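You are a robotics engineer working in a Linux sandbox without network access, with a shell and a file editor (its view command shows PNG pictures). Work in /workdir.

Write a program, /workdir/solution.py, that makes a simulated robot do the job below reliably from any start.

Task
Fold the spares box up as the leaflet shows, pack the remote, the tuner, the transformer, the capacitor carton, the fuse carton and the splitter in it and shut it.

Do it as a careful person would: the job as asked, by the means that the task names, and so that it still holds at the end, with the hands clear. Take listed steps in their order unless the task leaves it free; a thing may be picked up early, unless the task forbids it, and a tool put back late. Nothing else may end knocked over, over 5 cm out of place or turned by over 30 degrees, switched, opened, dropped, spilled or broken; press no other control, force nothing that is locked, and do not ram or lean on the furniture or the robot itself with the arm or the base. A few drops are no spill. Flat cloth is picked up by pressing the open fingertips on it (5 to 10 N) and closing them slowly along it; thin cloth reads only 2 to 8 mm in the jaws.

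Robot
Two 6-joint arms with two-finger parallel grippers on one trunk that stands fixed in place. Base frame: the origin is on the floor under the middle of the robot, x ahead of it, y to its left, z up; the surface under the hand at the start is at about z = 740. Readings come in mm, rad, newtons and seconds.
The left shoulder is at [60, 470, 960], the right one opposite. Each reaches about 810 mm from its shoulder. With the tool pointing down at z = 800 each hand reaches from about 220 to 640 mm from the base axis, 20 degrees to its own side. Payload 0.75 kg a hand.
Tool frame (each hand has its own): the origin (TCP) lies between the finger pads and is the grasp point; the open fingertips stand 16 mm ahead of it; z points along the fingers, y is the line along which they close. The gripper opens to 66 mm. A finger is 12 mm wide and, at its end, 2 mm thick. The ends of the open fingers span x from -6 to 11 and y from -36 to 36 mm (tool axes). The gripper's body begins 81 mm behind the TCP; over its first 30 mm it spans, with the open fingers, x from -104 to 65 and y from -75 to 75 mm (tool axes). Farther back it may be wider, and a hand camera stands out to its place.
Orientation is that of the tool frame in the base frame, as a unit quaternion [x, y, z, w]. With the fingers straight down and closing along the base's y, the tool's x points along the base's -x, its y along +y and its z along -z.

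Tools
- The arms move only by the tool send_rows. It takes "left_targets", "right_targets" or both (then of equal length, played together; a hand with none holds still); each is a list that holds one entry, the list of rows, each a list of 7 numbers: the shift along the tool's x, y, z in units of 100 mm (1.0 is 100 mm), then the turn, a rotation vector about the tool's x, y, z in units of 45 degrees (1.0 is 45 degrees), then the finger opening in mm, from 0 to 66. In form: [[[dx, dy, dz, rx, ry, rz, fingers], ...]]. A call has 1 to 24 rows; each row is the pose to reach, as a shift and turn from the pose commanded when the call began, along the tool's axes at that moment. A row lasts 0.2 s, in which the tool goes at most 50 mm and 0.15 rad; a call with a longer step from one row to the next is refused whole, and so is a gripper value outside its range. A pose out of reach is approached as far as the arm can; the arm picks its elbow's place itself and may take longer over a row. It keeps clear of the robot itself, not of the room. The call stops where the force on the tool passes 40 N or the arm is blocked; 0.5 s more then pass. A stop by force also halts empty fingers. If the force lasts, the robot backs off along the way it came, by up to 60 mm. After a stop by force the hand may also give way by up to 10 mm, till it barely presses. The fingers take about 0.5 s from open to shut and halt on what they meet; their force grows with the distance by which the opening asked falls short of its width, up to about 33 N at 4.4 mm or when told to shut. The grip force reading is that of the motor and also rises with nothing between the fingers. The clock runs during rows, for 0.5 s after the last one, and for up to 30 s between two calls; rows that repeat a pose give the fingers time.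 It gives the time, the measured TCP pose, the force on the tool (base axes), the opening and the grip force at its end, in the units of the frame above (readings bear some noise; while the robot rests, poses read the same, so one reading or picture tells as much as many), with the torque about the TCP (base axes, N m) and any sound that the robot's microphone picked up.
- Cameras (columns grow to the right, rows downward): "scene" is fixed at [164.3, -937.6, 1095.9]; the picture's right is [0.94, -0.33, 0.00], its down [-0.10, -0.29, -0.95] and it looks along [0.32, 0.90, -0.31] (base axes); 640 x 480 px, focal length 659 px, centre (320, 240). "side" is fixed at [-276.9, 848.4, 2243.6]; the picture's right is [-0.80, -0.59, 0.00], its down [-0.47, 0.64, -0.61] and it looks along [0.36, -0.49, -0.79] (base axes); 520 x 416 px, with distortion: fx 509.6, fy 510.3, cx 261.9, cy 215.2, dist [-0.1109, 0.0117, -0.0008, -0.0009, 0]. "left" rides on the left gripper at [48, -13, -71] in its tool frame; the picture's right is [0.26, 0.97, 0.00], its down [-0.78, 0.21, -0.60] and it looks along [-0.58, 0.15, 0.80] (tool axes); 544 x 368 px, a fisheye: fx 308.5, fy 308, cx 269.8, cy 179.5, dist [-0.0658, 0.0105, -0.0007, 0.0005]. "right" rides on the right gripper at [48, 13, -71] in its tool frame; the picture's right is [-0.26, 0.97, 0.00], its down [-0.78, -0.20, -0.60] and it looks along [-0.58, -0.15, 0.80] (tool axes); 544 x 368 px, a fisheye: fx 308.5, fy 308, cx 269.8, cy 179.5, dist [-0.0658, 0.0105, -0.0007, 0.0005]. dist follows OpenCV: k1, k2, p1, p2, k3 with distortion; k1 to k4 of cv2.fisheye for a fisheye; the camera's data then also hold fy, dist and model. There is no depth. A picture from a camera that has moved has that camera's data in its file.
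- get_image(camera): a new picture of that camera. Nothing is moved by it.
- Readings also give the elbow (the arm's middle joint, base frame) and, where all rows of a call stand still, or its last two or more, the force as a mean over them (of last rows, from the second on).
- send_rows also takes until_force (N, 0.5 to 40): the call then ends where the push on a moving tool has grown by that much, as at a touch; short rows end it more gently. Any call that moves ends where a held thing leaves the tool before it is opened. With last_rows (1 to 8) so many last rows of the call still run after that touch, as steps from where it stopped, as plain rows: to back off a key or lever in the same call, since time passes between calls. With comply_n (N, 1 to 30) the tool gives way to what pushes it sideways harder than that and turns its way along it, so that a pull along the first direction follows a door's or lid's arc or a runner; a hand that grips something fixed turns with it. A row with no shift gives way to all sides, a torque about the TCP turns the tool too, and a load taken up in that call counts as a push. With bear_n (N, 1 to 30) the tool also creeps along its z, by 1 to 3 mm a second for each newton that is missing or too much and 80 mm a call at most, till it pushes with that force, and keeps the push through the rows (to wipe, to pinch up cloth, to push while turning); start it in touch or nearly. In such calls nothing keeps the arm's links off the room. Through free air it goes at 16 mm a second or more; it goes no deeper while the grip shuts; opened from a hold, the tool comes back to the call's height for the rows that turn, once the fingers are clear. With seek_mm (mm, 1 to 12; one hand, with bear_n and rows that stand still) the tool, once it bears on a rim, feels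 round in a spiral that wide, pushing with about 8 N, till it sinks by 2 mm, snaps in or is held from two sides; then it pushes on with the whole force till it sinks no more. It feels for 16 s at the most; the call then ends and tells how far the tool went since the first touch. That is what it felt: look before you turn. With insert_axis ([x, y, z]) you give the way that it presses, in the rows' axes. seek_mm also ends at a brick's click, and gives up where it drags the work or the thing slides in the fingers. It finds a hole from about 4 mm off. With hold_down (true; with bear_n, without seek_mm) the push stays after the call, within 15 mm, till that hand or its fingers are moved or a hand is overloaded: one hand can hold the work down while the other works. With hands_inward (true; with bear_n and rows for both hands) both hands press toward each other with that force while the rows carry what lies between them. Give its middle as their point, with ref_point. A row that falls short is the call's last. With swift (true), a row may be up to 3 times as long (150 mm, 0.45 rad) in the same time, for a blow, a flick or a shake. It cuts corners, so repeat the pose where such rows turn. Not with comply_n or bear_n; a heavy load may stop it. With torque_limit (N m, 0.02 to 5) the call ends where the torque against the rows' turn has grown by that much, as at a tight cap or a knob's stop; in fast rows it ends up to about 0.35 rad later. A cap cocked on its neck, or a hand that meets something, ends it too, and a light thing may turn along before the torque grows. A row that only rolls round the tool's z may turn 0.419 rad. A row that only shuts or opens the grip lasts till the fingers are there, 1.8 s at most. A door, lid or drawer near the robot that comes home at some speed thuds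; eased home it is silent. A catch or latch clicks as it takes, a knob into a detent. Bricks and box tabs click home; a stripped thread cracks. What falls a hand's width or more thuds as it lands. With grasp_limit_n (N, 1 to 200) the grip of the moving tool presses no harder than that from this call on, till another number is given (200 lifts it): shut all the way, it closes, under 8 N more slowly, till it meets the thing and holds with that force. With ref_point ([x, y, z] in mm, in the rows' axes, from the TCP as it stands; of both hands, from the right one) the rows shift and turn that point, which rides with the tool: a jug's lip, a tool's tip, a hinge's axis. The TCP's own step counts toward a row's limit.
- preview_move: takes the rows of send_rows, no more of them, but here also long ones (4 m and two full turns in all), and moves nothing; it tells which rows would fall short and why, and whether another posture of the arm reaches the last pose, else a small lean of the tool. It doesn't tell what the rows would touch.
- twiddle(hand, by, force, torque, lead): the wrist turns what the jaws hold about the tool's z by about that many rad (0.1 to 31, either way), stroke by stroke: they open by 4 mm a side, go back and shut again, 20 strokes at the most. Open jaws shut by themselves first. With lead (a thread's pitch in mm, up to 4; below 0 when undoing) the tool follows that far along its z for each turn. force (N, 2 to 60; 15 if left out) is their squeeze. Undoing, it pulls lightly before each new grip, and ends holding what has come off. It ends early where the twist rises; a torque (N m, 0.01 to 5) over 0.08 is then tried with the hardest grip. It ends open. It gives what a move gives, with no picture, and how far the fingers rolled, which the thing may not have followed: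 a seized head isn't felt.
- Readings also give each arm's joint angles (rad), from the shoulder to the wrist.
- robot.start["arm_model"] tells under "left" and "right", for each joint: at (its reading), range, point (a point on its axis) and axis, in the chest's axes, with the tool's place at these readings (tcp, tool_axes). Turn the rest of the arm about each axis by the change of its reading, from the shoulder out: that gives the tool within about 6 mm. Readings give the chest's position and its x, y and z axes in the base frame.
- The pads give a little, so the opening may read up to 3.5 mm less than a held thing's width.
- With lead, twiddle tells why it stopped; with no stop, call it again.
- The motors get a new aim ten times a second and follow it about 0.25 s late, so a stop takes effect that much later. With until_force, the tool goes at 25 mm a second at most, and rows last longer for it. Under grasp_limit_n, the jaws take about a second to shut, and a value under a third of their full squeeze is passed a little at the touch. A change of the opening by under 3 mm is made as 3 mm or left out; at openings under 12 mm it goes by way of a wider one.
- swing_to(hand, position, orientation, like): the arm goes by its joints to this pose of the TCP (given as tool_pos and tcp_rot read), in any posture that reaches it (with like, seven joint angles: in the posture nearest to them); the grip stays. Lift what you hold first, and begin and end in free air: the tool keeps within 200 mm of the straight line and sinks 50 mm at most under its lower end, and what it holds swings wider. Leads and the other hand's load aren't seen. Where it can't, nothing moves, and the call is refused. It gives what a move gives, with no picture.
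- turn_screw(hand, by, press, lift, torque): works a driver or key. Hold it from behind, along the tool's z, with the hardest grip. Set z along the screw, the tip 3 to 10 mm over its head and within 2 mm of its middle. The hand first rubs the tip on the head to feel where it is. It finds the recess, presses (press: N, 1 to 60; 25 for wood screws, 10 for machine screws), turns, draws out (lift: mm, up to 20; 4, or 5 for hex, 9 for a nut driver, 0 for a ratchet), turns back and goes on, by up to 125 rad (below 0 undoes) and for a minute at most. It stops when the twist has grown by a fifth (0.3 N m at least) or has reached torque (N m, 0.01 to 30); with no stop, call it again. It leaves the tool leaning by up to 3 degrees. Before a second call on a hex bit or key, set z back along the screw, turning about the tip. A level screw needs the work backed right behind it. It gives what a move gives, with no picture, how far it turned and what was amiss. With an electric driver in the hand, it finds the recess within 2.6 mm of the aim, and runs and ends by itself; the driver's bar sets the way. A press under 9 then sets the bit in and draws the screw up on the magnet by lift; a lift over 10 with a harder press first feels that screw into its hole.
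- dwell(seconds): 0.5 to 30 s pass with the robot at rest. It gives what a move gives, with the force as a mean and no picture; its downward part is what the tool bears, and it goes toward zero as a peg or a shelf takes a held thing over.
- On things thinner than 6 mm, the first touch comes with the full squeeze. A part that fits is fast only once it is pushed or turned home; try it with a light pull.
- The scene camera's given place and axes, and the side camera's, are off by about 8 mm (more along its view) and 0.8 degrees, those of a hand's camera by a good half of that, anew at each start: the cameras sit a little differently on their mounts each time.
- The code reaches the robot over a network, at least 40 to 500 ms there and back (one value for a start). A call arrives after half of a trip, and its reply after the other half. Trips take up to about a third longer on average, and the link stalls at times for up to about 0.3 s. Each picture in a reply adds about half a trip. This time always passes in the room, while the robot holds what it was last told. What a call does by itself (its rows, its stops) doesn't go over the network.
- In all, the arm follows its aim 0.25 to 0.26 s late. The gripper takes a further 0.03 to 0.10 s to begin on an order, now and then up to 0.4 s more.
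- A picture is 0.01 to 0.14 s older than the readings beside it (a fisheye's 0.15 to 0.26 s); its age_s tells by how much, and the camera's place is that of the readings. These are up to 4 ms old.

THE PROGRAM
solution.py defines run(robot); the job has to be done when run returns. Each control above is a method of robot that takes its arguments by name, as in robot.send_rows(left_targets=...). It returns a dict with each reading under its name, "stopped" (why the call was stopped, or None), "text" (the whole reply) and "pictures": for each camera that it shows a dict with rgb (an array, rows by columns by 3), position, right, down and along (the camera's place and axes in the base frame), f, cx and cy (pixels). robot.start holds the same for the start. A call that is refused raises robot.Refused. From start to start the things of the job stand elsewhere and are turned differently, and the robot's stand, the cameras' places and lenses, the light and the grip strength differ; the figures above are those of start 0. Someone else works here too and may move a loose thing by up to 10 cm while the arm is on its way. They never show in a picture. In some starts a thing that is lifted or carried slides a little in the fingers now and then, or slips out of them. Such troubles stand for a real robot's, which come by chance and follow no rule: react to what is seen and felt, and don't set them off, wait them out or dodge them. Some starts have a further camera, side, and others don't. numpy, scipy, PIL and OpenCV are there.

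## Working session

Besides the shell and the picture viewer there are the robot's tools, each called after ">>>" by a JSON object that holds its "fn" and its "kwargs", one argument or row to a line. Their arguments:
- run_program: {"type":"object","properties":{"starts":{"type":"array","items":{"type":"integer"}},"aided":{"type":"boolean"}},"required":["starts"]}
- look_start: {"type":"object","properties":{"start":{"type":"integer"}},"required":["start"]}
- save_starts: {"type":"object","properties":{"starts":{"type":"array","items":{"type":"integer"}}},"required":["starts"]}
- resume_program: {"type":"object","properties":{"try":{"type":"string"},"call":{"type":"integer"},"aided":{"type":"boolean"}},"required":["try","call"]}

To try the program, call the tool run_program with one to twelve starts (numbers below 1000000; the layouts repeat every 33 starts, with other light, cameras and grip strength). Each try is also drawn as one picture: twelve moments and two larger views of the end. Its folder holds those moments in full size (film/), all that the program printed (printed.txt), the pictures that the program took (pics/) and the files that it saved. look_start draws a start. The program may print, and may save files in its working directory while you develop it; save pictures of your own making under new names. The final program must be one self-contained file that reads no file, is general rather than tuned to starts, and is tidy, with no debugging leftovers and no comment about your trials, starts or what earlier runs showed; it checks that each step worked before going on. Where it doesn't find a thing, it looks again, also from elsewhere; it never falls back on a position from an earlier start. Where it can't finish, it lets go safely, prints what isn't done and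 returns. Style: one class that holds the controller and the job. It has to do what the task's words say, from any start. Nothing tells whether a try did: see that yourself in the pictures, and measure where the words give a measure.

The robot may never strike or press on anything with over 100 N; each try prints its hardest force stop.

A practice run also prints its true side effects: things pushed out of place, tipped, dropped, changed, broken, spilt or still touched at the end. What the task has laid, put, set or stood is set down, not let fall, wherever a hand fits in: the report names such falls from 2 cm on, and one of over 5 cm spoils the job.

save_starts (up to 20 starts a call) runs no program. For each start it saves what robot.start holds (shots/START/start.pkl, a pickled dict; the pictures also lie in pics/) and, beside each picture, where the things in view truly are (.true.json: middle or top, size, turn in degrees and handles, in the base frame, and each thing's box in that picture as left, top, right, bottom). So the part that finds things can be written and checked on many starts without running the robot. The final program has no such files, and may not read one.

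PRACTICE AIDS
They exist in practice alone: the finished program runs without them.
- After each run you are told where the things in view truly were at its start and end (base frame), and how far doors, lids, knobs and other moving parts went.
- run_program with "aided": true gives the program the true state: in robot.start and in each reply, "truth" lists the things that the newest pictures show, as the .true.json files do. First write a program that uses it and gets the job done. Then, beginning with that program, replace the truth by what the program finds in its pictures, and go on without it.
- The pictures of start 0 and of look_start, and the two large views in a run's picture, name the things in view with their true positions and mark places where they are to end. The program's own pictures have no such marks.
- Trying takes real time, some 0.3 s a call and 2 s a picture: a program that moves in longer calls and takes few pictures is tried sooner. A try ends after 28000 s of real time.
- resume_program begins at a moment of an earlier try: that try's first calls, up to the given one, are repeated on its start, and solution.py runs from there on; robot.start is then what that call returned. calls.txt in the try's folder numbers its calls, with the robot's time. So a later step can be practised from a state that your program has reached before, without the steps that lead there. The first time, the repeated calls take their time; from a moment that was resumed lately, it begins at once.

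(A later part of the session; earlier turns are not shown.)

```bash
cd /workdir && cat src/c_vision.py src/d_map.py src/e_work.py
```

```text
    # ------------------------------------------------------------ seeing the box

    def snap(self, *hands):
        """Once the arms are still, each hand's joint angles and picture."""
        self.wait(0.7)
        return [(hand, self.joints[hand], self.robot.get_image(camera=hand)['pictures'][hand]) for hand in hands]

    def view(self, hand, q, picture):
        """Sorts a picture's pixels by their colour relative to the mat's."""
        rgb = cv2.GaussianBlur(np.float32(picture['rgb']), (0, 0), 0.7)
        red, green, blue = cv2.split(np.log(cv2.GaussianBlur(rgb, (0, 0), 0.7) + 8))
        tint = np.dstack([red - green, blue - green, (red + green + blue) / 3])
        greenish = (np.linalg.norm(tint[..., :2] - MAT_TINT[:2], axis=2) < 0.12) & (rgb[..., 1] > 60)
        tint -= np.median(tint[greenish], axis=0) if greenish.sum() > 500 else MAT_TINT
        kind = np.full(tint.shape[:2], THING, np.uint8)
        kind[(np.linalg.norm(tint[..., :2], axis=2) < 0.11) & (rgb[..., 1] > 25)] = MAT
        kind[(tint[..., 0] > 0.14) & (tint[..., 0] < 0.55) & (tint[..., 1] < -0.04) & (tint[..., 1] > -0.35)
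             & (rgb[..., 0] > 45)] = CARDBOARD
        kind[self.fingers[hand]] = UNSEEN
        slope = np.minimum(np.hypot(*np.gradient(red)) / 0.06, 1) * (kind != UNSEEN)
        sharp = cv2.GaussianBlur(cv2.dilate(np.float32(slope), np.ones((3, 3))), (0, 0), 1) - 0.45
        return View(hand, q, picture, tint, rgb[..., 0] - 0.6 * rgb[..., 1], sharp * (kind != UNSEEN), kind)

    def camera(self, view, state=None):
        errors = (self.state if state is None else state)[ARM[view.hand]]
        p, R = true_pose(view.hand, view.q, errors)
        place, mount = self.mount[view.hand]
        return p + R @ (place + errors[12:15]), R @ turned(errors[15:]) @ mount

    def outline(self, view):
        """The rim's points that should stand out against the mat: index, offset to the face in sight, pixel and
        outward direction in the picture."""
        camera = self.camera(view)
        middle, outward, normal = folded_rim(self.state)
        face = np.sign(((camera[0] - middle) * normal).sum(1))[:, None] * CARD / 2
        points = middle + face * normal
        pixels = project(view, points, *camera)
        along = unit(project(view, points + np.cross(outward, normal), *camera) - pixels)
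        across = project(view, points + outward, *camera) - pixels
        across = unit(across - along * (across * along).sum(1, keepdims=True))
        covered = silhouette(view, pixels)
        inside, close, beyond = (pick(covered, pixels + step * across) > 0 for step in (-3, 2, 4))
        index = np.flatnonzero(RIM_PLAIN & (pick(view.kind, pixels) != UNSEEN) & inside & ~close & ~beyond)
        return index, face[index], pixels[index], across[index]

    def edges(self, view, reach):
        """As outline(), with the pixels moved by up to reach to where card meets mat in the picture."""
        index, face, pixels, across = self.outline(view)
        if not len(index):
            return index, face, pixels, across
        steps = np.arange(-reach - 4, reach + 4.1, 0.5)
        scan = pixels[:, None] + across[:, None] * steps[:, None]
        contrast, kind = pick(view.contrast, scan, smooth=True), pick(view.kind, scan)
        drop = (contrast[:, 7:-9] - contrast[:, 9:-7]) * (kind[:, 3:-13] == CARDBOARD) * (kind[:, 16:] == MAT)
        best = drop[:, 1:-1].argmax(1)
        a, b, c = (drop[np.arange(len(index)), best + k] for k in range(3))
        good = (b > 4) & (np.minimum(a, c) > 0) & (b >= np.maximum(a, c))
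        offset = steps[best + 9] + 0.25 * (a - c) / np.minimum(a - 2 * b + c, -1e-6)
        return index[good], face[good], (pixels + across * offset[:, None])[good], across[good]

    def misses(self, state, views, found):
        """How many pixels the rim at this state lies outside the edges found."""
        middle, _, normal = folded_rim(state)
        return np.concatenate([
            ((project(view, middle[index] + face * normal[index], *self.camera(view, state)) - pixels) * across).sum(1)
            for view, (index, face, pixels, across) in zip(views, found)])

    def fit(self, views, spread, reaches):
        """Adjusts the state, each entry within about its spread, till the box's outline lies on the pictures' edges.
        Gives the share of the outline that is found in its place."""
        prior, free = self.state.copy(), np.flatnonzero(spread)
        for reach in reaches:
            found = [self.edges(view, reach) for view in views]
            for _ in range(2):
                miss = self.misses(self.state, views, found)
                slopes = np.array([self.misses(self.state + step, views, found) - miss
                                   for step in np.diag(spread)[free] / 1e3]) * 1e3
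                weighted = slopes / (1 + (4 * miss / reach) ** 2) / (reach / 2) ** 2
                drift = (self.state - prior)[free] / spread[free]
                self.state[free] -= spread[free] * np.linalg.solve(weighted @ slopes.T + np.eye(len(free)),
                                                                   weighted @ miss + drift)
        return (abs(miss) < 1.5).sum() / (1 + sum(len(self.outline(view)[0]) for view in views))

    def search(self, views, width, turn):
        """Moves the box's model, by up to width and turn, to where it has most card inside and mat outside."""
        middle, outward, _ = (column[RIM_PLAIN][::6] for column in folded_rim(self.state))
        origin, shifts = np.r_[self.state[POSE][:2], 0], np.arange(-width, width + 1, 10)
        shifts = np.stack(np.meshgrid(shifts, shifts, [0]), -1).reshape(-1, 1, 3)
        turns = np.arange(-turn, turn + 1, 4)
        scores = np.zeros((len(turns), len(shifts)))
        for view in views:
            evidence = np.float32(view.kind == CARDBOARD) - (view.kind == MAT)
            for score, angle in zip(scores, turns):
                for sign in (1, -1):
                    points = (middle - sign * 10 * outward - origin) @ rot(Z, angle).T + origin + shifts
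                    score += sign * pick(evidence, project(view, points, *self.camera(view))).sum(1)
        i, k = np.unravel_index(scores.argmax(), scores.shape)
        self.state[POSE] += *shifts[k, 0, :2], turns[i]

    def scan(self, views, hinges, before, meant):
        """Sets hinges to the angles that a step was meant to leave, unless the pictures show it got less far."""
        rims = []
        for self.state[hinges] in (before, meant):
            rims.append(folded_rim(self.state)[0])
        moved, span = np.linalg.norm(rims[1] - rims[0], axis=1) > 8, abs(meant - before).max()
        scores = {}
        for short in np.arange(-9, span + 3, 3):
            self.state[hinges] = meant + (before - meant) * short / max(span, 1)
            rim, scores[short] = folded_rim(self.state)[0], -0.7 * abs(short)
            for view in views:
                pixels = project(view, rim, *self.camera(view))
                wrong = view.kind == np.where(silhouette(view, pixels), MAT, CARDBOARD)
                scores[short] += 40 * pick(view.sharp, pixels, smooth=True) @ moved - wrong.sum()
        short = max(scores, key=scores.get)
        self.state[hinges] = meant + (before - meant) * (short / span if short > 15 else 0)

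    def measure(self, views, expected):
        """Measures the box's place and hinges; expected gives the angles that the last step was meant to leave.
        Tells whether the box was found; if not, the state stays as it was."""
        hinges, before = [HINGE[panel] for panel in expected], self.state.copy()
        spread = np.r_[np.zeros(POSE.start), 10, 10, 4, np.full(len(HINGE), 1.5)]
        spread[hinges] = 8
        for width in (0, 130):
            if width:
                self.state[hinges] = list(expected.values())
                self.search(views, width, 28)
            for reaches in ((25, 15, 8), (15, 8, 5, 3)):
                if hinges:
                    self.scan(views, hinges, before[hinges], np.array(list(expected.values())))
                self.share = self.fit(views, spread, reaches)
            if self.share > 0.42:
                return True
            self.state[:] = before
        return False

    def look(self, expected=()):
        """As measure(), with both hands above the box; where it is not found, from farther off and from aside."""
        for x, y, z, lean in ((-25, 210, 290, 0), (-25, 280, 320, 0), (30, 150, 320, -10)):
            self.travel({hand: self.airborne(hand, self.based(way((x, 20 + y * s, z), down(hand, 90, lean), 66)))
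                         for hand, s in SIDE.items()})
            views = [self.view(*shot) for shot in self.snap(*SIDE)]
            if self.measure(views, dict(expected)):
                return views
        raise Trouble('the box is lost from sight')

    def tour(self, hand, looks):
        """Takes pictures with one hand from several places."""
        shots = []
        self.rest(hand)
        for x, y, z, *lean in looks:
            self.travel({hand: Way(np.array([x, y * SIDE[hand], z], float), down(hand, *lean))})
            shots += self.snap(hand)
        self.rest(hand)
        return shots

    def survey(self):
        """Looks at the mat from all round with each hand; what is dark in most of its pictures are its fingers."""
        views = []
        self.rest(*SIDE)
        for hand in SIDE:
            shots = self.tour(hand, SURVEY)
            dark = np.percentile([picture['rgb'].max(2) for *_, picture in shots], 70, axis=0) < 75
            self.fingers[hand] = cv2.dilate(np.uint8(dark), np.ones((9, 9))) > 0
            views += [self.view(*shot) for shot in shots]
        return views

    def calibrate(self, views):
        """Finds the flat blank and, from its outline, the errors of both arms and their cameras.
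        Tells whether it was found; if not, the state stays as it was."""
        before = self.state.copy()
        self.search(views[::len(SURVEY)], 200, 48)
        spread = np.r_[ARM_SPREAD, ARM_SPREAD, 50, 50, 15, np.zeros(len(HINGE))]
        self.share = self.fit(views, spread, (60, 40, 25, 15, 8, 5, 3, 3))
        if self.share < 0.55:
            self.state[:] = before
            return False
        for hand in SIDE:
            self.aim[hand] = Way(*true_pose(hand, inverse(hand, *self.aim[hand][:2]), self.state[ARM[hand]]))
        return True


    # ------------------------------------------------------------ seeing the bench and the spares

    def seen(self, views, points):
        """For each point, the shares of the views that show mat and a thing there, and its mean tint."""
        kinds, tint = [], 0
        for view in views:
            pixels = project(view, points, *self.camera(view))
            kinds.append(pick(view.kind, pixels))
            tint += pick(view.tint, pixels) * (kinds[-1] != UNSEEN)[..., None]
        count = np.maximum((np.array(kinds) != UNSEEN).sum(0), 1)
        return *((np.array(kinds) == kind).sum(0) / count for kind in (MAT, THING)), tint / count[..., None]

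    def chart(self, views):
        """Finds the mat's borders and the leaflet, and from them how high things may stand all over the bench."""
        mat, thing, tint = self.seen(views, BENCH)
        x, y = BENCH[..., 0], BENCH[..., 1]
        mat = cv2.morphologyEx(np.uint8(mat > 0.6), cv2.MORPH_OPEN, np.ones((7, 7))) > 0
        self.near, self.right, self.left = x[mat].min(), y[mat].min(), y[mat].max()
        self.free = (x > max(self.near, 185)) & (x < 720) & (y > self.right) & (y < self.left)
        paper = ((thing > 0.8) & (np.linalg.norm(tint[..., :2] - GREY[:2], axis=2) < 0.15) & (tint[..., 2] > 0.25)
                 & (x > 480) & (y > self.right + 40) & (y < self.left - 40))
        outlines = cv2.findContours(np.uint8(paper), cv2.RETR_EXTERNAL, cv2.CHAIN_APPROX_SIMPLE)[0]
        if not outlines:
            raise Trouble('the leaflet is nowhere to be seen')
        leaflet = cv2.fillConvexPoly(np.uint8(x * 0), cv2.convexHull(max(outlines, key=cv2.contourArea)), 1) > 0
        self.free &= cv2.dilate(np.uint8(leaflet), np.ones((5, 5))) == 0
        self.foot = np.where(leaflet, x, np.inf).min(0)
        heights = np.max([(x - self.foot) * 1.75, 93 * (x < 188), 92 * (y < self.right - 40),
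                          np.maximum(115, (x - 520) * 1.75) * (y > self.left + 50)], axis=0)
        self.obstacles = (BENCH + heights[..., None] * Z)[::2, ::2][(heights[::2, ::2] > 0) & (heights[::2, ::2] < 280)]

    def spot(self, name, views, points):
        """Where among a grid of points a spare lies, as x, y and the direction of its length, or None."""
        spare, step = SPARES[name], points[1, 0, 0] - points[0, 0, 0]
        _, low, _ = self.seen(views, points + 3 * Z)
        _, high, tint = self.seen(views, points + (spare.height - 3) * Z)
        free = self.charted(self.free, points)
        solid = cv2.morphologyEx(np.float32(np.minimum(low, high)) ** 2 * free, cv2.MORPH_CLOSE,
                                 np.ones((int(6 / step) * 2 + 1,) * 2))
        sums = cv2.GaussianBlur(np.float32(np.dstack([tint * solid[..., None], solid])), (0, 0), 11 / step) + 1e-3
        colour = sums[..., :3] / sums[..., 3:] - GREY
        colour[..., :2] /= np.linalg.norm(colour[..., :2], axis=2, keepdims=True) + 0.1
        likeness = np.minimum(2.5 * sums[..., 3], 1) - np.linalg.norm(colour - spare.colour, axis=2)
        solid += 0.4 * (1 - free)
        seed = points.reshape(-1, 3)[likeness.argmax()]
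        nearby = np.linalg.norm(points - seed, axis=2) < spare.length / 2 + 12
        offsets, fits = grid(*[np.arange(-72, 73, step)] * 2), []
        for turn in range(-90, 90, 3):
            inside = within(offsets, 0, 0, turn, spare.length, spare.width)
            around = within(offsets, 0, 0, turn, spare.length + 12, spare.width + 12) & ~inside
            score = cv2.filter2D(solid, -1, inside / inside.sum() - around / around.sum())[nearby]
            fits.append((score.max(), *points[nearby][score.argmax(), :2], turn))
        return np.array(max(fits)[1:]) if likeness.max() > 0.45 and max(fits)[0] > 0.25 else None

    @staticmethod
    def charted(chart, points):
        """The entries of a chart of the bench under points."""
        return pick(np.float32(chart), (points - BENCH[0, 0])[..., 1::-1] / CELL)

    # ------------------------------------------------------------ working on the box

    def angle(self, panel):
        return self.state[HINGE[panel]]

    def based(self, waypoint):
        """A waypoint of the box frame in the base frame."""
        x, y, turn = self.state[POSE]
        R = rot(Z, turn)
        return waypoint._replace(p=R @ waypoint.p + [x, y, TABLE], R=R @ waypoint.R, push=R @ waypoint.push)

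    def boxed(self, point):
        """A point of the base frame in the box frame."""
        x, y, turn = self.state[POSE]
        return (point - [x, y, TABLE]) @ rot(Z, turn)

    def work(self, paths, speed=25, **options):
        """As move(), in the box frame."""
        self.move({hand: list(map(self.based, path if isinstance(path, list) else [path]))
                   for hand, path in paths.items()}, speed, **options)

    def land(self, ways):
        """Comes down on waypoints from above."""
        self.travel({hand: self.based(raised(w, max(90 - w.p[2], 50))) for hand, w in ways.items()})
        self.work({hand: raised(w, 13) for hand, w in ways.items()}, trim=True)
        self.work(ways, 5)

    def pull(self, ways, goal):
        """Takes the box along to goal with the fingers that are on it; they pull the harder the more they lag."""
        ways = {hand: w._replace(p=np.r_[self.boxed(self.tip(hand))[:2], w.p[2]]) for hand, w in ways.items()}
        paths = {hand: [] for hand in ways}
        for self.state[POSE] in np.linspace(self.state[POSE], goal, 5)[1:]:
            for hand in ways:
                paths[hand].append(self.based(ways[hand]))
        self.move(paths, 10, 2.5)
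        for _ in range(4):
            lags = {hand: (self.aim[hand].p - self.tip(hand)) * [1, 1, 0] for hand in ways}
            if max(map(np.linalg.norm, lags.values())) < 4:
                break
            self.move({hand: self.aim[hand]._replace(push=self.aim[hand].push + 0.3 * lags[hand]) for hand in ways})

    def drag(self, goal):
        """Drags the box with a fingertip on each of its flat ends."""
        x, _, turn = self.state[POSE]
        tips = {}
        for hand, y in (('left', 298), ('right', -175)):
            tip = pin(hand, np.clip((400 - x + y * sin(turn)) / cos(turn), -80, 80), y, 7, 15, -6)
            tips[hand] = tip._replace(R=rot(Z, -turn) @ tip.R)
        self.land(tips)
        self.pull(tips, goal)
        self.lift(*SIDE)

    def carry(self, goal):
        """Slides the tray by its front wall."""
        grasp = way((0, -88.3, 24), down('right'), 40)
        self.land({'right': grasp})
        self.work({'right': grasp._replace(grip=0)}, hold=3)
        self.pull({'right': grasp._replace(grip=0)}, goal)
        self.work({'right': grasp}, hold=3)
        self.lift('right')

    def settle(self, goal):
        """Brings the box to x, y and turn unless it lies there."""
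        for _ in range(4):
            if (abs(self.state[POSE] - goal) < (8, 15, 5)).all():
                break
            (self.carry if self.angle('front wall') > 80 else self.drag)(goal)
            self.look()

    def bend(self, hand, holder, path, groups, force, limit, slack=2.5):
        """Follows path(angle, force) through groups of angles, with a force that grows to limit while the finger
        lags. The other hand pushes back on the box, and its drift tells how far the box has slid. Gives the force."""
        other = OTHER[hand]
        holder = self.aim[other]._replace(push=self.based(holder).push)
        offset = self.state[POSE][:2] - self.tip(other)[:2]
        for angles in groups:
            for attempt in range(4):
                ways = [self.based(path(angle, force)) for angle in angles[-1 if attempt else 0:]]
                holds = [holder._replace(push=holder.push - w.push * [1, 1, 0]) for w in ways]
                self.move({hand: ways, other: holds}, 10)
                self.state[POSE][:2] = self.tip(other)[:2] + offset
                goal = self.based(path(angles[-1], 1))
                lag, spent = goal.push @ (goal.p - self.tip(hand)), force >= limit
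                force = np.clip(force + 0.8 * lag / (goal.push ** 2 @ GIVE), 0, limit)
                self.trace(angles[-1], lag, force)  # DEV
                if lag < slack or spent:
                    break
        return force
```

```bash
cd /workdir && cat src/f_tray.py src/g_lid.py
```

```text
    # ------------------------------------------------------------ folding the tray

    def crease_first(self):
        """Gives the near side a first bend: it is held down while the blank is lifted by its far edge."""
        hinge, R = np.array([-116.5, 0, CARD / 2]), down('right', 90, 36, -5)

        def edge(angle, squeeze=8, press=0, gap=0):
            tilt = rot(Y, -angle)
            return way(hinge + tilt @ [281 + gap, -20, -CARD / 2], rot(Y, -angle / 2) @ R, 66,
                       tilt @ [-squeeze, 0, -press], jaw(R, 1))

        holder = pin('left', -129, -20, 20, 20, -12)
        self.land({'left': holder, 'right': edge(0, 0, 4, 6)})
        self.work({'right': [edge(0, 0, 4), edge(0, 8, 4)]}, 4)
        self.work({'right': [edge(angle) for angle in (0, 1, 3, *range(6, 43, 6))], 'left': holder}, 35)
        self.wait(5)
        self.work({'right': [edge(angle, 3 + angle / 9) for angle in (36, 30, 24, 18, 12, 8, 4)],
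                   'left': [holder._replace(push=-force * Z) for force in (16, 12, 8, 5, 3)]}, 35)
        self.work({'right': edge(3, 0, gap=12)}, 8)
        self.lift(*SIDE)

    def crease(self, panel, top):
        """Gives a flat panel a first bend: it is held down while the box is tilted to top by its near side."""
        _, away, distance, _ = PANELS[panel]
        hand = 'right' if away[1] > 0 else 'left'
        hinge, R = away * distance + Z * CARD / 2, down(hand, 90, 45 if away[1] else 38)
        grasp = np.array([-116.5 - 24 * cos(self.angle('near side')), 25 * SIDE[hand], 24])

        def wall(angle, grip=0):
            tilt = rot(np.cross(away, Z), -angle)
            return way(hinge + tilt @ (grasp - hinge), tilt @ R, grip)

        x, y, _ = away * (distance + 20.5) + (20 * X if away[1] else -30 * Y)
        self.land({hand: wall(0, 40), OTHER[hand]: pin(OTHER[hand], x, y, 18, 35)})
        self.work({hand: wall(0)}, hold=3)
        path = [wall(angle) for angle in np.linspace(0, top, 5)]
        self.work({hand: path}, 15)
        self.wait(4)
        self.lift(OTHER[hand])
        self.work({hand: path[::-1]}, 15)
        self.work({hand: wall(0, 30)}, hold=2)
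        self.lift(hand)

    def fold_side(self, sx):
        """Hooks a finger under a side and bends it far over, so that it springs back to upright."""
        hand, floor, y = ('right', 2, -50) if sx > 0 else ('left', 4, 50)

        def arc(angle, force=0):
            R = down(hand, 90, 35, -4.5) if sx > 0 else down(
                hand, 90, np.interp(angle, [55, 95], [10, 20]), np.interp(angle, [20, 45], [-1.5, 4.5]))
            along, inward = np.array([[sx * cos(angle), 0, sin(angle)], [-sx * sin(angle), 0, cos(angle)]])
            p = np.array([sx * 116.5, y, CARD / 2]) - inward * CARD / 2
            if angle > 100:
                push = force * unit(inward - Z * np.interp(angle, [125, 145], [0, 1]))
                return way(p + 37 * along, R, 66, push, jaw(R, sx))
            p += 48 * along
            depth = min(np.interp(angle, [60, 100], [16, 11]), p[2] - floor)
            return way(p - depth * np.array([0.17 * sx, 0, 1]), R, 66, -force * sx * X, jaw(R, sx))

        holder, first = pin(OTHER[hand], 0, -1.3 * y, 22), self.angle(NAME[sx] + ' side')
        self.land({hand: arc(0)._replace(p=np.array([sx * (123 + 48 * cos(first)), y, floor])), OTHER[hand]: holder})
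        rise = [(first, first, first + 10, first + 20, first + 28), *after(first + 30, (55, 70), (85, 95), (108, 120))]
        force = self.bend(hand, holder, arc, [*rise, (135,)], 6, 12)
        self.bend(hand, holder, arc, [(150,)] * 9, force + 3, 22, 1)
        self.work({hand: [arc(130), arc(110), arc(95), arc(95)._replace(p=np.array([sx * 135, y, 45]))],
                   OTHER[hand]: holder._replace(push=-15 * Z)}, 12)
        self.lift(*SIDE)

    def fold_ear(self, sx, sy):
        """Sweeps an ear far round into the tray, so that it springs back to square."""
        hand, top = ('left', 155) if sy > 0 else ('right', 150)
        hinge = np.array([sx * 116.5, sy * 88.3, 0])

        def arc(angle, force=0, gap=0):
            lean = np.interp(angle, [-45, 0, 90], [40, 35, 20]) if sx > 0 else 15
            R = (rot(Y, sx * np.interp(angle, [-30, 30, 130], [2 - 2 * sx, 4, -4]))
                 @ down(hand, 90 - sx * max(angle, 0) / 4) @ rot(Y, -lean))
            at = jaw(R, sx, 0)
            along, outward = np.array([[-sx * sin(angle), sy * cos(angle), 0], [sx * cos(angle), sy * sin(angle), 0]])
            p = hinge + (44.5 - 1.5 * sy) * along + (14 + 9 * abs(sin(angle))) * Z
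            finger = (FINGER * [1, np.sign(at[1]), 1] - at) @ R.T + p
            p += outward * (CARD / 2 + gap - ((finger - hinge) @ outward)[finger[:, 2] <= 40].min())
            return way(p, R, 66, -force * outward, at)

        holder, first = pin(OTHER[hand], -25 * sx, -70 * sy, 18), min(self.angle(ear(sx, sy)) - 7, 50)
        self.land({hand: arc(first, gap=8), OTHER[hand]: holder})
        sweep = [(*np.arange(first, 45, 15), max(first, 45)), (60, 75, 90, 105), (120, 135), (top,)]
        self.bend(hand, holder, arc, sweep, 1.5, 4)
        self.wait(3)
        self.work({hand: [arc(top - 20), arc(top - 45), arc(top - 70), raised(arc(top - 70, gap=4), 60)]}, 12)
        self.lift(OTHER[hand])

    def square_sides(self):
        """Pushes both sides upright."""
        def sides(x, force=0):
            R = {hand: down(hand, 90, 15, -5 * (hand == 'left')) for hand in SIDE}
            return {hand: way((-s * x, 30 * s, 30), R[hand], 66, (s * force, 0, 0), jaw(R[hand], -s))
                    for hand, s in SIDE.items()}

        self.land(sides(138))
        self.work(sides(116, 3), 6, hold=3)
        self.work(sides(135))
        self.lift(*SIDE)

    def roll_front(self):
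        """Raises the front wall, rolls its inner wall over the ears and locks that."""
        def arc(wall, roll, grip, lean, radius, force, gap=0):
            top, along, outward = (rot(X, -angle) @ -Y
                                   for angle in (wall + min(0.8 * roll, 90), wall + roll, wall + roll - 90))
            p = [0, -91.6, CARD / 2] + rot(X, -wall) @ Y * -48.1 + 6.6 * top + radius * along
            return way(p + (CARD / 2 + gap) * outward, down('right', 0, lean), grip, -force * outward,
                       (4.4, grip / 2 + 2.1 * (wall + roll < 180), 16))

        def over(roll, force):
            grip, lean = np.interp(roll, [90, 120, 135, 150], [54, 46, 38, 29]), np.interp(roll, [90, 150], [25, 2])
            return arc(90, roll, grip, lean, np.interp(roll, [40, 150], [35, 30]), force)

        def finger(y, z, lean, grip):
            return way((0, y, z), down('right', 0, lean), grip, at=(4.4, -grip / 2, 16))

        holder, rolled = pin('left', 0, 50, 22, 35), self.angle('wall top') + self.angle('inner wall')
        if rolled < 40:
            start, rise = finger(-208, 8, 35, 0), [
                finger(-181, 6, 35, 0), *(arc(wall, 5, 0, 35, 33, 1, 4) for wall in (25, 40, 55, 70)),
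                *(arc(70 + 4 * i, 5 + i, 11 * i, 35 - 2 * i, 34, 1 + 0.6 * i, 2) for i in range(1, 6))]
        else:
            start, rise = finger(-140, 28, 45, 66), [finger(-97, 33, 40, 66)]
        self.land({'left': holder, 'right': start})
        self.work({'right': rise}, 12)
        self.bend('right', holder, over, after(min(rolled, 130), (15, 30), (45, 60), (75, 90), (105, 120), (135, 150)),
                  5, 14)
        self.work({'left': holder, 'right': [finger(-96, 20, 0, 22), finger(-98, 8, 0, 24)]}, 4, hold=2)
        self.lock_front()
        self.lift(*SIDE)

    def lock_front(self):
        """Pinches the rolled front wall and rocks it, which lifts the tabs over the base and drops them into their
        slots. If they have not both clicked then, it presses on the wall's top."""
        def pinch(lean, grip=0):
            return way((0, -88.3, 11), down('right', 0, lean), grip, -3 * Z)

        self.clicks = 0
        self.work({'right': pinch(0)}, hold=3)
        for lean in (8, 11, 14, 17, 20):
            self.work({'right': pinch(lean if self.opening('right') > 11 else 5)}, turn=2.3, hold=3)
            self.work({'right': pinch(-8)}, turn=2.3, hold=3)
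            if self.clicks >= 2:
                break
        closed = self.opening('right') <= 11
        self.work({'right': pinch(0, 40)}, hold=3)
        for force in (12, 20):
            if closed and self.clicks < 2:
                self.lift('right')
                self.land({'right': way((0, -87, 50), down('right', 90), 50, -force * Z)})
                self.wait(1)

    # ------------------------------------------------------------ folding and shutting the lid

    @staticmethod
    def under_lid(angle, radius, lean, force=0, gap=0):
        """The left fingertips on the lid's outside, with back wall and lid together raised by angle."""
        hinge, along, inward = lid_frame(min(angle, 90), max(angle - 90, 0))
        p = hinge + radius * along - (CARD / 2 + gap) * inward
        return way(p, down('left', 90, lean), 0, force * inward, (0, 0, 16))

    def lid(self):
        return lid_frame(self.angle('back wall'), self.angle('lid'))

    def raise_lid(self):
        """Bends the back wall upright by the lid, and lets it spring back half way."""
        def arc(angle, radius, force=0, gap=0):
            return self.under_lid(angle, radius, np.interp(angle, [20, 60], [40, 55]), force, gap)

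        hinge, along, _ = self.lid()
        _, y, z = hinge + 212 * along
        start = way((0, y + 20, max(z - 28, 8)), down('left', 90, 40), 0)
        self.land({'left': start, 'right': pin('right', 0, -10, 20)})
        self.work({'left': [start._replace(p=start.p - 34 * Y), arc(30, 198, gap=15), arc(45, 195, gap=4), arc(60, 190),
                            arc(75, 190), arc(90, 170, 1), arc(102, 160, 2)]}, 20)
        self.wait(10)
        self.work({'left': [arc(85, 175), arc(70, 190), arc(55, 195), arc(45, 200, gap=10), arc(45, 260, gap=20)]}, 20)
        self.lift('right')

    def fold_by_grip(self, path, first, top, seconds):
        """Takes a panel at path(angle, grip, distance), bends it from first to top, and lets go of it where it
        springs back to."""
        self.travel({'left': self.based(path(first, 50, 85))})
        self.work({'left': path(first, 50, 0)}, 15, trim=True)
        self.work({'left': path(first, 0, 0)}, hold=3)
        self.work({'left': [path(angle, 0, 0) for angle in np.linspace(first, top, 9)]})
        self.wait(seconds)
        self.work({'left': [path(angle, 0, 0) for angle in np.linspace(top, 0.58 * top, 4)]})
        self.work({'left': path(0.58 * top, 26, 0)}, hold=2)
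        self.work({'left': path(0.58 * top, 26, 95)})

    def wing_axes(self, sx, angle):
        """A wing's direction away from its hinge at this angle, and the axes of a hand that grips its corner."""
        _, along, inward = self.lid()
        outward = sx * X * cos(angle) + inward * sin(angle)
        return outward, axes(-along * cos(20) - outward * sin(20), np.cross(along, sx * outward))

    def fold_wing(self, sx):
        """Bends a wing over by its corner, as far as the finger between it and the lid allows."""
        hinge, along, _ = self.lid()

        def corner(angle, grip, distance):
            outward, R = self.wing_axes(sx, angle)
            return way(hinge + (136 + distance) * along + 112 * sx * X + (27 + distance / 8) * outward, R, grip)

        self.land({'right': pin('right', 0, -10, 20)})
        self.fold_by_grip(corner, self.angle(NAME[sx] + ' wing'), 148, 5)
        self.lift('right')

    def pinch_wing(self, sx):
        """Pinches a wing that stands nearly square down on the lid, so that it springs back to a little over square.
        The hand rolls with the wing's edge till that slides on the finger; else the wing would jam in the jaws."""
        hinge, along, inward = self.lid()

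        def astride(tilt, grip, gap=0, distance=0, x=79):
            R = self.wing_axes(sx, -tilt)[1]
            p = hinge + 125 * along + x * sx * X - (CARD / 2 + 5 * sin(tilt)) * inward
            return way(p + gap * R[:, 1] - distance * R[:, 2], R, grip, at=(4.4, grip / 2, 16))

        squeeze = (41, 66, 2), (41, 57), (34, 52), (25, 45), (15, 37), (5, 28), (0, 18)
        self.land({'right': pin('right', 0, -10, 20)})
        self.travel({'left': self.based(astride(25, 66, 8, 105, 90))})
        self.work({'left': astride(25, 66, 8, 0, 90)}, 15, trim=True)
        self.work({'left': [astride(*step) for step in squeeze]}, 4, turn=4, hold=3)
        self.wait(5)
        self.peek()  # DEV
        self.work({'left': [astride(0, 26), astride(8, 36), astride(15, 50, 3), astride(20, 66, 9, 0, 88)]}, 4, turn=5)
        self.work({'left': astride(20, 66, 9, 105, 88)})
        self.lift('right')

    def fold_flap(self):
        hinge, along, inward = self.lid()

        def edge(angle, grip, distance):
            outward = along * cos(angle) + inward * sin(angle)
            p = hinge + 172.9 * along + (14 + 0.7 * distance) * outward - 30 * X
            return way(p, axes(-outward, np.cross(outward, X)), grip)

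        self.fold_by_grip(edge, self.angle('flap'), 105, 4)

    def shut(self):
        """Lowers the lid, squeezes its flap in behind the front wall and presses it home."""
        def push(angle, force=0, gap=0):
            radius = np.interp(angle, [40, 80, 150, 157], [160, 152, 135, 90])
            return self.under_lid(angle, radius, np.interp(angle, [100, 150], [58, 52]), force, gap)

        def corner(slope, flap, force=0, gap=0):
            """The right fingers astride the flap's hinge, with the lid at slope and the flap bent by flap."""
            hinge, along, inward = lid_frame(90, 90 - slope)
            hinge += 172.9 * along
            on_lid = hinge - np.interp(flap, [60, 100], [14, 24]) * along - inward * CARD / 2
            on_flap = hinge + rot(X, flap) @ (24 * along - inward * CARD / 2)
            R = axes(np.cross(on_lid - on_flap, X), on_lid - on_flap)
            return way((on_lid + on_flap) / 2 - gap * R[:, 2], R, np.linalg.norm(on_lid - on_flap),
                       1.4 * inward * (force > 0) - force * along)

        def back(y=93, z=38, force=0):
            return way((0, y, z), down('left', 90, 35), 0, -force * Y, TIP_INNER)

        def top(grip, y=-55.1, z=75.2, force=2):
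            return way((0, y, z), down('right'), grip, -force * Z, (4.4, grip / 2, 16))

        first, flap = self.angle('back wall') + self.angle('lid'), np.clip(self.angle('flap'), 58, 76)
        behind = push(first, gap=25 + 0.8 * max(min(first, 90) - self.angle('back wall'), 0))
        self.travel({'left': self.based(behind._replace(p=behind.p + rot(X, min(first, 90)) @ Y * 100))})
        self.work({'left': [behind, push(first + 10)]}, 12, trim=True)
        self.work({'left': [push(angle, 1.5 * (angle > 90)) for angle in np.linspace(first + 10, 150, 8)]
                   + [push(157, 3)]}, 8)
        self.peek()  # DEV
        if self.tip('left')[2] > self.aim['left'].p[2] + 14:
            self.work({'left': [push(angle, gap=15) for angle in (150, 130, 110, 90)] + [push(75, gap=40)]}, 15)
            raise Trouble('the wings do not go into the tray')
        self.travel({'right': self.based(corner(19, flap, gap=40))})
        self.work({'right': corner(19, flap, gap=12)}, 6, trim=True)
        self.work({'right': corner(19, flap + 4, 1)}, 5)
        self.work({'left': [push(157, gap=25), back(70, 110), back(120, 70), back(110)]}, 20)
        self.work({'left': back(force=1)}, 5, trim=True)
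        for slope, flap, force in ((19, 80, 4), (18.5, 95, 6), (18, 110, 8), (14, 110, 8), (10, 105, 7)):
            self.work({'right': corner(slope, flap, force), 'left': back(force=force)}, 4, hold=2)
            self.peek()  # DEV
        grips = np.linspace(self.aim['right'].grip, 66, 5)
        self.work({'right': top(grips[0]), 'left': back(force=3)}, 4, turn=3.5)
        self.peek()  # DEV
        self.work({'right': [*map(top, grips[1:]), top(66, -60, 50.6, 8)]}, 3, hold=3)
        self.peek()  # DEV
        self.work({'right': top(66, -60, 62, 0), 'left': back(110)}, 3)
        self.lift(*SIDE)
```

```bash
cd /workdir && cat src/h_spares.py src/z_run.py wrap.py
```

```text
    # ------------------------------------------------------------ moving the spares

    def hop(self, hand, goal):
        """Goes up, across and down to a waypoint, high enough to clear the box."""
        start = self.aim[hand]
        rim = folded_rim(self.state)[0]
        below = np.linalg.norm(rim[:, None, :2] - np.linspace(start.p, goal.p)[:, :2], axis=2).min(1) < 100
        height = max(rim[below, 2].max(initial=0) + 35, TABLE + 65)
        for w in (start, goal):
            if w.p[2] < height or w is start:
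                self.travel({hand: self.airborne(hand, raised(w, max(height - w.p[2], 0)))}, 35)
        self.travel({hand: goal}, 35)

    def withdraw(self, hand):
        self.hop(hand, way((360, 340 * SIDE[hand], TABLE + 220), down(hand, 30), 66))

    def bumps(self, waypoint):
        """How many points of the bench's surroundings and of the box the hand would run into."""
        points = np.vstack([self.obstacles, folded_rim(self.state)[0] - 15 * Z])
        x, y, z = ((points - waypoint.p) @ waypoint.R + waypoint.at).T
        back, y = 16 - z, abs(y)
        fingers = ((back > 0) & (back < 97) & (abs(x - 4 - 0.07 * back) < 9 + 0.28 * back)
                   & (y < waypoint.grip / 2 + 5 + 0.42 * back))
        rail = (back > 92) & (abs(x) < 38) & (y < 80)
        cameras = (back > np.where(x > 0, 70, 92)) & (x > -110) & (x < 70) & (y < 40)
        return ((fingers | rail | cameras) & (back < 300)).sum()

    def holding(self, hand, pose, pitch, grip):
        """The cost and waypoint of the best way to have the jaws round a spare at pose, pitched along its length.
        Out of reach, the cost is over 1000."""
        options = [(np.linalg.norm(pose[:2] - shoulder(hand)[:2]) + 1000, way((*pose[:2], TABLE), down(hand), grip))]
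        for roll, flip in product((0, 6, -6, 12, -12), (0, 180)):
            R = rot(Z, pose[2] + flip) @ rot(X, roll) @ rot(Y, pitch) @ down(hand)
            waypoint = way((*pose[:2], TABLE + 4 + (grip * abs(sin(roll)) + 10 * abs(sin(pitch))) / 2), R, grip)
            q = self.solve(hand, waypoint)
            if q is None or q[1] > 1.15 or q[2] < 0.5 or q[4] < 0.25 or abs(q[5]) > 2.8 or clearance(hand, q) < 5:
                continue
            options.append((self.bumps(waypoint) + abs(pitch) / 3 + abs(roll) + abs(q[5]), waypoint))
        return min(options, key=lambda option: option[0])

    def plan(self, name, target):
        """The cost, hand, grasp and release with which a spare is best moved to target."""
        options, spare = [], SPARES[name]
        for across, width in ((0, spare.width), (90, spare.length))[:1 + (spare.length <= 50)]:
            for hand, pitch in product(SIDE, range(-40, 41, 10)):
                cost, grasp = self.holding(hand, self.spares[name] + across * Z, pitch, min(width + 22, 66))
                more, release = self.holding(hand, target + across * Z, pitch, width + 8)
                options.append((cost + more + across / 3, hand, grasp, release))
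        return min(options, key=lambda option: option[0])

    def seek(self, name):
        """Looks all over the mat for a spare."""
        for hand in SIDE:
            self.withdraw(hand)
        self.spares[name] = self.spot(
            name, [self.view(*shot) for hand in SIDE for shot in self.tour(hand, OVERVIEW)], BENCH)
        if self.spares[name] is None:
            raise Trouble(f'the {name} is nowhere to be seen')

    def inspect(self, name, hand, R):
        """Looks closely for a spare round the place where it was last seen, and tells whether it still lies there."""
        x, y, _ = self.spares[name]
        above = way([x, y, TABLE + 150] + 25 * R[:, 0] * [1, 1, 0], R, 66, at=(0, 0, 0))
        self.hop(hand, self.airborne(hand, above))
        views = [self.view(*shot) for shot in self.snap(hand)]
        pose = self.spot(name, views, grid(*(centre + np.arange(-150, 151, 2) for centre in (x, y))))
        if pose is None:
            self.seek(name)
            return False
        self.spares[name] = pose
        return np.hypot(pose[0] - x, pose[1] - y) < 25

    def convey(self, name, hand, grasp, release, floor):
        """Takes a spare at grasp and sets it down at release, on a floor of that height."""
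        def holds():
            if self.opening(hand) < 12:
                raise Trouble(f'the {name} is not in the fingers')

        self.travel({hand: self.airborne(hand, raised(grasp, 55))})
        self.move({hand: raised(grasp, 35)}, trim=True)
        self.move({hand: grasp}, 10)
        self.move({hand: grasp._replace(grip=0)}, hold=4)
        holds()
        self.loaded = True
        self.move({hand: raised(grasp, 35)._replace(grip=0)}, 15)
        holds()
        self.hop(hand, raised(release, 60)._replace(grip=0))
        holds()
        self.move({hand: raised(release, floor + 12)._replace(grip=0)}, 15, trim=True)
        self.move({hand: raised(release, floor - 1)._replace(grip=0)}, 5)
        holds()
        self.loaded = False
        release = release._replace(grip=self.opening(hand) + 10)
        self.move({hand: raised(release, floor)}, hold=3)
        self.move({hand: raised(release, 65)}, 15)

    def transfer(self, name, choose, floor):
        """Moves a spare to the pose that choose() gives. If it is missed or slips out of the fingers, it is looked
        for and taken anew."""
        found, hand = False, None
        for _ in range(16):
            target = np.array(choose())
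            last, (cost, hand, grasp, release) = hand, self.plan(name, target)
            self.trace(name, cost, hand)  # DEV
            if last not in (None, hand):
                self.withdraw(last)
            if not found:
                found = self.inspect(name, hand, grasp.R)
                continue
            if cost > 100:
                break
            try:
                self.convey(name, hand, grasp, release, floor)
            except Trouble as trouble:
                self.trace(trouble)  # DEV
                self.loaded = False
                self.wait(1)
                if self.aim[hand].grip == 0 and self.opening(hand) >= 12:
                    with suppress(Trouble):
                        self.hop(hand, raised(grasp, 35)._replace(grip=0))
                        self.move({hand: grasp._replace(grip=0)}, 8)
                self.spares[name][:2], found = self.tip(hand)[:2], False
                self.let_go(hand)
            else:
                self.spares[name] = target
                return self.withdraw(hand)
        raise Trouble(f'the {name} cannot be taken')

    def footprint(self, name, margin):
        spare = SPARES[name]
        return within(BENCH, *self.spares[name], spare.length + 2 * margin, spare.width + 2 * margin)

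    def needed(self, goals):
        """The part of the bench that the blank sweeps on its way to the goals, and the fingers need there."""
        flat = np.r_[self.state[:POSE.stop], np.zeros(len(HINGE))]
        zone = np.zeros(BENCH.shape[:2], np.uint8)
        fingers = np.array([(x, y, 0) for x, y in mirrored([(30, -245), (165, -160), (195, 0), (165, 160)])])
        for goal in goals:
            for flat[POSE] in np.linspace(flat[POSE], goal, 9):
                points = folded_rim(flat)[0]
                if (flat[POSE] == goal).all():
                    points = np.vstack([points, fingers + [*goal[:2], 0]])
                cv2.fillConvexPoly(zone, cv2.convexHull(np.int32((points - BENCH[0, 0])[:, 1::-1] / CELL)), 1)
        return zone > 0

    def parking(self, name, zone):
        """A near pose outside zone at which a spare has room round it and is easy to take."""
        spare, (x, y, _) = SPARES[name], self.spares[name]
        room = self.free & ~zone & (BENCH[..., 0] > 235) & (BENCH[..., 0] < self.foot - 30)
        for other in SPARES.keys() - {name}:
            room &= ~self.footprint(other, 22)
        stretch = np.linalg.norm((BENCH - shoulder('left' if y > -60 else 'right'))[..., :2], axis=2)
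        cost = np.linalg.norm(BENCH[..., :2] - (x, y), axis=2) / 50 + np.maximum(stretch - 560, 0) / 10
        options = []
        for turn in range(0, 180, 30):
            shape = within(grid(*[np.arange(-88, 89, CELL)] * 2), 0, 0, turn, spare.length + 28, spare.width + 28)
            fitting = np.where(cv2.erode(np.uint8(room), np.uint8(shape)), cost, np.inf)
            pose = *BENCH.reshape(-1, 3)[fitting.argmin(), :2], turn
            options.append((fitting.min() + self.plan(name, pose)[0], pose))
        if min(options)[0] == np.inf:
            raise Trouble(f'there is no room to lay the {name} aside')
        return min(options)[1]

    def clear(self):
        """Lays the spares elsewhere that are in the way of the folding or hard to reach."""
        zone = self.needed([self.places['far work'], self.places['near work']])
        for name in SPARES:
            if (self.footprint(name, 8) & zone).any() or self.plan(name, self.spares[name])[0] > 25:
                self.transfer(name, lambda: self.parking(name, zone), 0)
        self.look()

    def pack(self, name):
        for hand in SIDE:
            self.withdraw(hand)
        x, y, _ = self.based(way((*SPARES[name].place, 0), np.eye(3), 0)).p
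        self.transfer(name, lambda: (x, y, self.state[POSE][2]), CARD)
        self.look()

    # ------------------------------------------------------------ the job

    def find_all(self):
        """Finds the blank, the bench's surroundings and the spares, and chooses the places at which to work."""
        views = self.survey()
        if not self.calibrate(views):
            views = self.survey()
            if not self.calibrate(views):
                raise Trouble('the blank is nowhere to be seen')
        self.chart(views)
        for name in SPARES:
            self.spares[name] = self.spot(name, views, BENCH)
            if self.spares[name] is None:
                self.seek(name)
        foot = self.foot[abs(BENCH[0, :, 1] + 55) < 150].min()
        self.places = {'far work': (min(384, foot - 190), -55, 0),
                       'near work': (np.clip(foot - 168, 396, 400), -55, 0),
                       'far wing': (350, -100, 0), 'near wing': (380, -80, -15),
                       'packing': (max(370, self.near + 140), -30, 0)}

    def fold(self, place, angles, slack, action, *arguments):
        """Does a step, with the box at place, till a look shows that no fold is short of its angle by more than
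        slack. After the last try half as much again will do."""
        for _ in range(3):
            try:
                if place:
                    self.settle(self.places[place])
                action(*arguments)
            except Trouble as trouble:
                self.trace(trouble)  # DEV
                self.let_go(*SIDE)
            self.look(angles)
            short, panel = max((angle - self.angle(panel), panel) for panel, angle in angles.items() if angle > 0)
            if short < slack:
                break
        if short > 1.5 * slack:
            raise Trouble(f'the {panel} does not stay as folded')

    def steps(self):
        """The steps in their order: what each does, its method and that method's arguments."""
        def side(sx):
            return {NAME[sx] + ' side': 88, ear(sx, -1): -16, ear(sx, 1): -16}

        fold, near, far = self.fold, 'near work', 'far work'
        steps = [('find the blank and the spares', self.find_all), ('make room', self.clear),
                 ('crease the near side', fold, far, {'near side': 13}, 6, self.crease_first),
                 ('fold the near side', fold, near, side(-1), 10, self.fold_side, -1),
                 ('crease the far side', fold, near, {'far side': 15}, 7, self.crease, 'far side', 36),
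                 ('fold the far side', fold, far, side(1), 10, self.fold_side, 1)]
        for sx, place in ((1, far), (-1, near)):
            steps += [(f'fold the {ear(sx, sy)}', fold, place, {ear(sx, sy): 88}, 14, self.fold_ear, sx, sy)
                      for sy in (-1, 1)]
        steps += [('square the sides', fold, near, {'near side': 88, 'far side': 88}, 7, self.square_sides),
                  ('crease the front wall', fold, near, {'front wall': 15}, 7, self.crease, 'front wall', 36),
                  ('roll the front wall', fold, None, {'front wall': 90, 'wall top': 80, 'inner wall': 99}, 10,
                   self.roll_front),
                  ('crease the back wall', fold, near, {'back wall': 14}, 7, self.crease, 'back wall', 42),
                  ('raise the lid', fold, 'far wing', {'back wall': 41}, 10, self.raise_lid)]
        for sx in (1, -1):
            wing = NAME[sx] + ' wing'
            steps += [(f'fold the {wing}', fold, wing, {wing: 84}, 14, self.fold_wing, sx),
                      (f'pinch the {wing}', fold, wing, {wing: 92}, 7, self.pinch_wing, sx)]
        steps.append(('fold the flap', fold, 'packing', {'flap': 60}, 14, self.fold_flap))
        steps += [(f'pack the {name}', self.pack, name) for name in SPARES]
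        return steps + [('shut the lid', fold, 'packing', {'back wall': 89, 'lid': 91, 'flap': 89}, 8, self.shut)]

    def run(self):
        steps = self.steps()
        for done, (_, method, *arguments) in enumerate(steps):
            try:
                method(*arguments)
            except Trouble as trouble:
                print(f'Stopped: {trouble}. Not done: {", ".join(step[0] for step in steps[done:])}.')
                with suppress(Trouble):
                    self.let_go(*SIDE)
                return
        print('The spares box is folded, packed and shut.')


def run(robot):
    Job(robot).run()
"""development wrapper: logs calls, truth and pictures; keeps the state for resuming"""
import sys,os,pickle,re,glob,traceback; sys.path.insert(0,'/workdir')
from job import *
import job
np.set_printoptions(precision=1,suppress=True,linewidth=250)
TN={'front wall':'fW','wall top':'Wt','inner wall':'iW','back wall':'bW','lid':'lid','flap':'flap'}
def tname(n): return 'spares box '+n.replace('near','left').replace('far','right').replace('wing','lid wing').replace('flap','lid flap')
def short(n): return TN.get(n) or ''.join(w[0] for w in n.split())
def I(v): return '('+','.join('%d'%round(x) for x in np.ravel(v))+')'
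class Tap:
    def __init__(s,r,d): s.r,s.d,s.start,s.Refused=r,d,r.start,r.Refused
    def __getattr__(s,name):
        def f(**kw):
            r=getattr(s.r,name)(**kw); s.d.n+=1; s.d.note(r)
            odd=[k+': '+str(r[k])[:110] for k in r if k not in s.d.keys and not re.search('mean force|allow a turn|stops so|taken',k)]
            if odd or r['stopped']: s.d.say('!!',(r['stopped'] or '')[:160],*odd)
            return r
        return f
def key(r): return '/workdir/st2/%.1f_%d.pkl'%(r['time_s'],round(sum(r['left_joint angles'])*20))
class Dev(Job):
    TRUE_HINGES=False; SCENE=True; loaded=False; clicks=0
    def __init__(s,robot):
        s.f=open('log.txt','w'); s.n=0; s.truth={}; s.fresh={}; s.shots=[]; s.off=None; s.note(robot.start); s.t0=dict(s.truth); s.keys=set(robot.start); s.done=[]; s.tag=''; s.start0=robot.start
        if robot.start['time_s']>0:
            t=robot.start['time_s']; c=[f for f in glob.glob('/workdir/st2/*.pkl') if abs(float(os.path.basename(f).split('_')[0])-t)<1.5]; L=[pickle.load(open(f,'rb')) for f in sorted(c,key=os.path.getmtime)[::-1]]
            s.read(robot.start); d=min(L,key=lambda d:round(sum(abs(d['joints'][h]-s.joints[h]).sum() for h in SIDE),2))
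            s.__dict__.update(d); s.robot=Tap(robot,s); s.read(robot.start); s.say('resumed after',s.done[-1:],t)
        else: super().__init__(Tap(robot,s))
    def keep(s):
        s.wait(.5); os.makedirs('/workdir/st2',exist_ok=True)
        d={k:v for k,v in s.__dict__.items() if k not in('f','robot','shots','reply','start0')}
        if hasattr(s.robot.r,'swing_to'): pickle.dump(d,open(key(s.reply),'wb'))
        s.say('KEPT',s.tag,'t=%d'%s.reply['time_s'])
    def note(s,r):
        if 'truth' in r: s.fresh={t['name']:t for t in r['truth']}; s.truth.update(s.fresh)
    def say(s,*a): print(s.n,*a,file=s.f,flush=True)
    def trace(s,*a): s.say('TROUBLE' if isinstance(a[0],Trouble) else '   .',*[('%.1f'%x if isinstance(x,float) else x) for x in a])
    def snap(s,*hands):
        r=super().snap(*hands)
        for hand,q,c in r:
            d=dict(c); d['rgb']=cv2.imencode('.png',c['rgb'])[1]
            s.shots.append(dict(n=s.n,hand=hand,q=q.copy(),c=d,truth=dict(s.fresh),state=s.state.copy(),tag=s.tag))
        return r
    def save(s): pickle.dump(dict(shots=s.shots,t0=s.t0,me={k:v for k,v in s.__dict__.items() if k not in('f','robot','shots','reply','start0')}),open('log.pkl','wb'))
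    def tie(s):
        if 'spares box' in s.truth: t=s.truth['spares box']; s.off=(s.state[38]-t['yaw'],np.array(t['centre'][:2]),s.state[36:38].copy())
    def ours(s,t): a,c,o=s.off; return np.r_[rot(Z,a)[:2,:2]@(np.array(t['centre'][:2])-c)+o,t['yaw']+a]
    def local(s,p): return (p-[*s.state[36:38],TABLE])@rot(Z,s.state[38])
    def move(s,paths,*a,**k):
        super().move(paths,*a,**k)
        if not s.tag.startswith('find'): s.say('   m',*['%s %s e%s g%d'%(h[0],I(s.local(s.tip(h))),I((s.tip(h)-s.aim[h].p)@rot(Z,s.state[38])),s.reply[h+'_opening'])+(' SING' if s.joints[h][4]<.2 else '') for h in paths],*['F%s%s/%s'%(h[0],I(s.reply[h+'_wrist_force']),I(s.pred(h))) for h in SIDE if np.linalg.norm(s.reply[h+'_wrist_force'])>25])
    def pred(s,h):
        q=s.joints[h]; p,R,piv,d=forward(h,q); tau=STIFFNESS*(inverse(h,*s.command[h])-inverse(h,*led(h,q,0)))
        return -np.linalg.solve(np.c_[np.cross(d,p-piv),d],tau)[:3]
    def scene(s):
        s.robot.get_image(camera='scene'); return s.fresh
    def peek(s):
        T=s.scene(); s.say('peek',*['%s=%.0f'%(short(n),T[tname(n)]['now']) for n in HINGE if tname(n) in T and abs(T[tname(n)]['now'])>1.5])
    def look(s,expected=(),**k):
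        T=dict(s.scene()) if expected and s.SCENE else {}
        r=super().look(expected,**k)
        if s.off is None: return r
        T.update(s.shots[-1]['truth']); s.shots[-1]['expected']=dict(expected)
        s.shots[-1]['all']=dict(s.truth); s.shots[-1]['after']=s.state.copy(); o=[]
        for n,i in HINGE.items():
            t=T.get(tname(n))
            if t and (n in expected or abs(t['now']-s.state[i])>4): o.append('%s%s=%.0f/%.0f'%('*'*(n in expected),short(n),t['now'],s.state[i]))
            elif n in expected: o.append('*%s=?/%.0f'%(short(n),s.state[i]))
            if t and s.TRUE_HINGES: s.state[i]=t['now']
        s.say('LOOK',s.tag,'%.2f'%s.share,I(s.state[POSE]),'err',s.state[POSE]-s.ours(s.truth['spares box']),*o); return r
    def inspect(s,name,*a):
        r=super().inspect(name,*a)
        if name in s.truth and s.off: s.say('SEEN',name,I(s.spares[name]),'err',I(np.r_[(s.spares[name]-s.ours(s.truth[name]))[:2],((s.spares[name]-s.ours(s.truth[name]))[2]+90)%180-90]),r)
        return r
    def go(s,last=None):
        try:
            for name,f,*a in s.steps():
                if name in s.done: continue
                s.tag=name; f(*a)
                if not s.done:
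                    s.tie(); s.say('share %.2f'%s.share,I(s.state[POSE]),'mat',s.near,s.right,s.left,'far',s.places['far work'][0],*[k[:3]+(I(p) if p is not None else '?')+(' e%d'%np.hypot(*(p-s.ours(s.truth[k]))[:2]) if s.off and p is not None and k in s.truth else '') for k,p in s.spares.items()])
                s.done.append(name); s.keep()
                if name==last: break
            else: s.wait(10); s.peek(); s.say('FINISHED')
        except Exception as e: s.say('FAILED',s.tag,traceback.format_exc()[-600:] if not isinstance(e,Trouble) else e); s.scene()
        finally: s.save()
```

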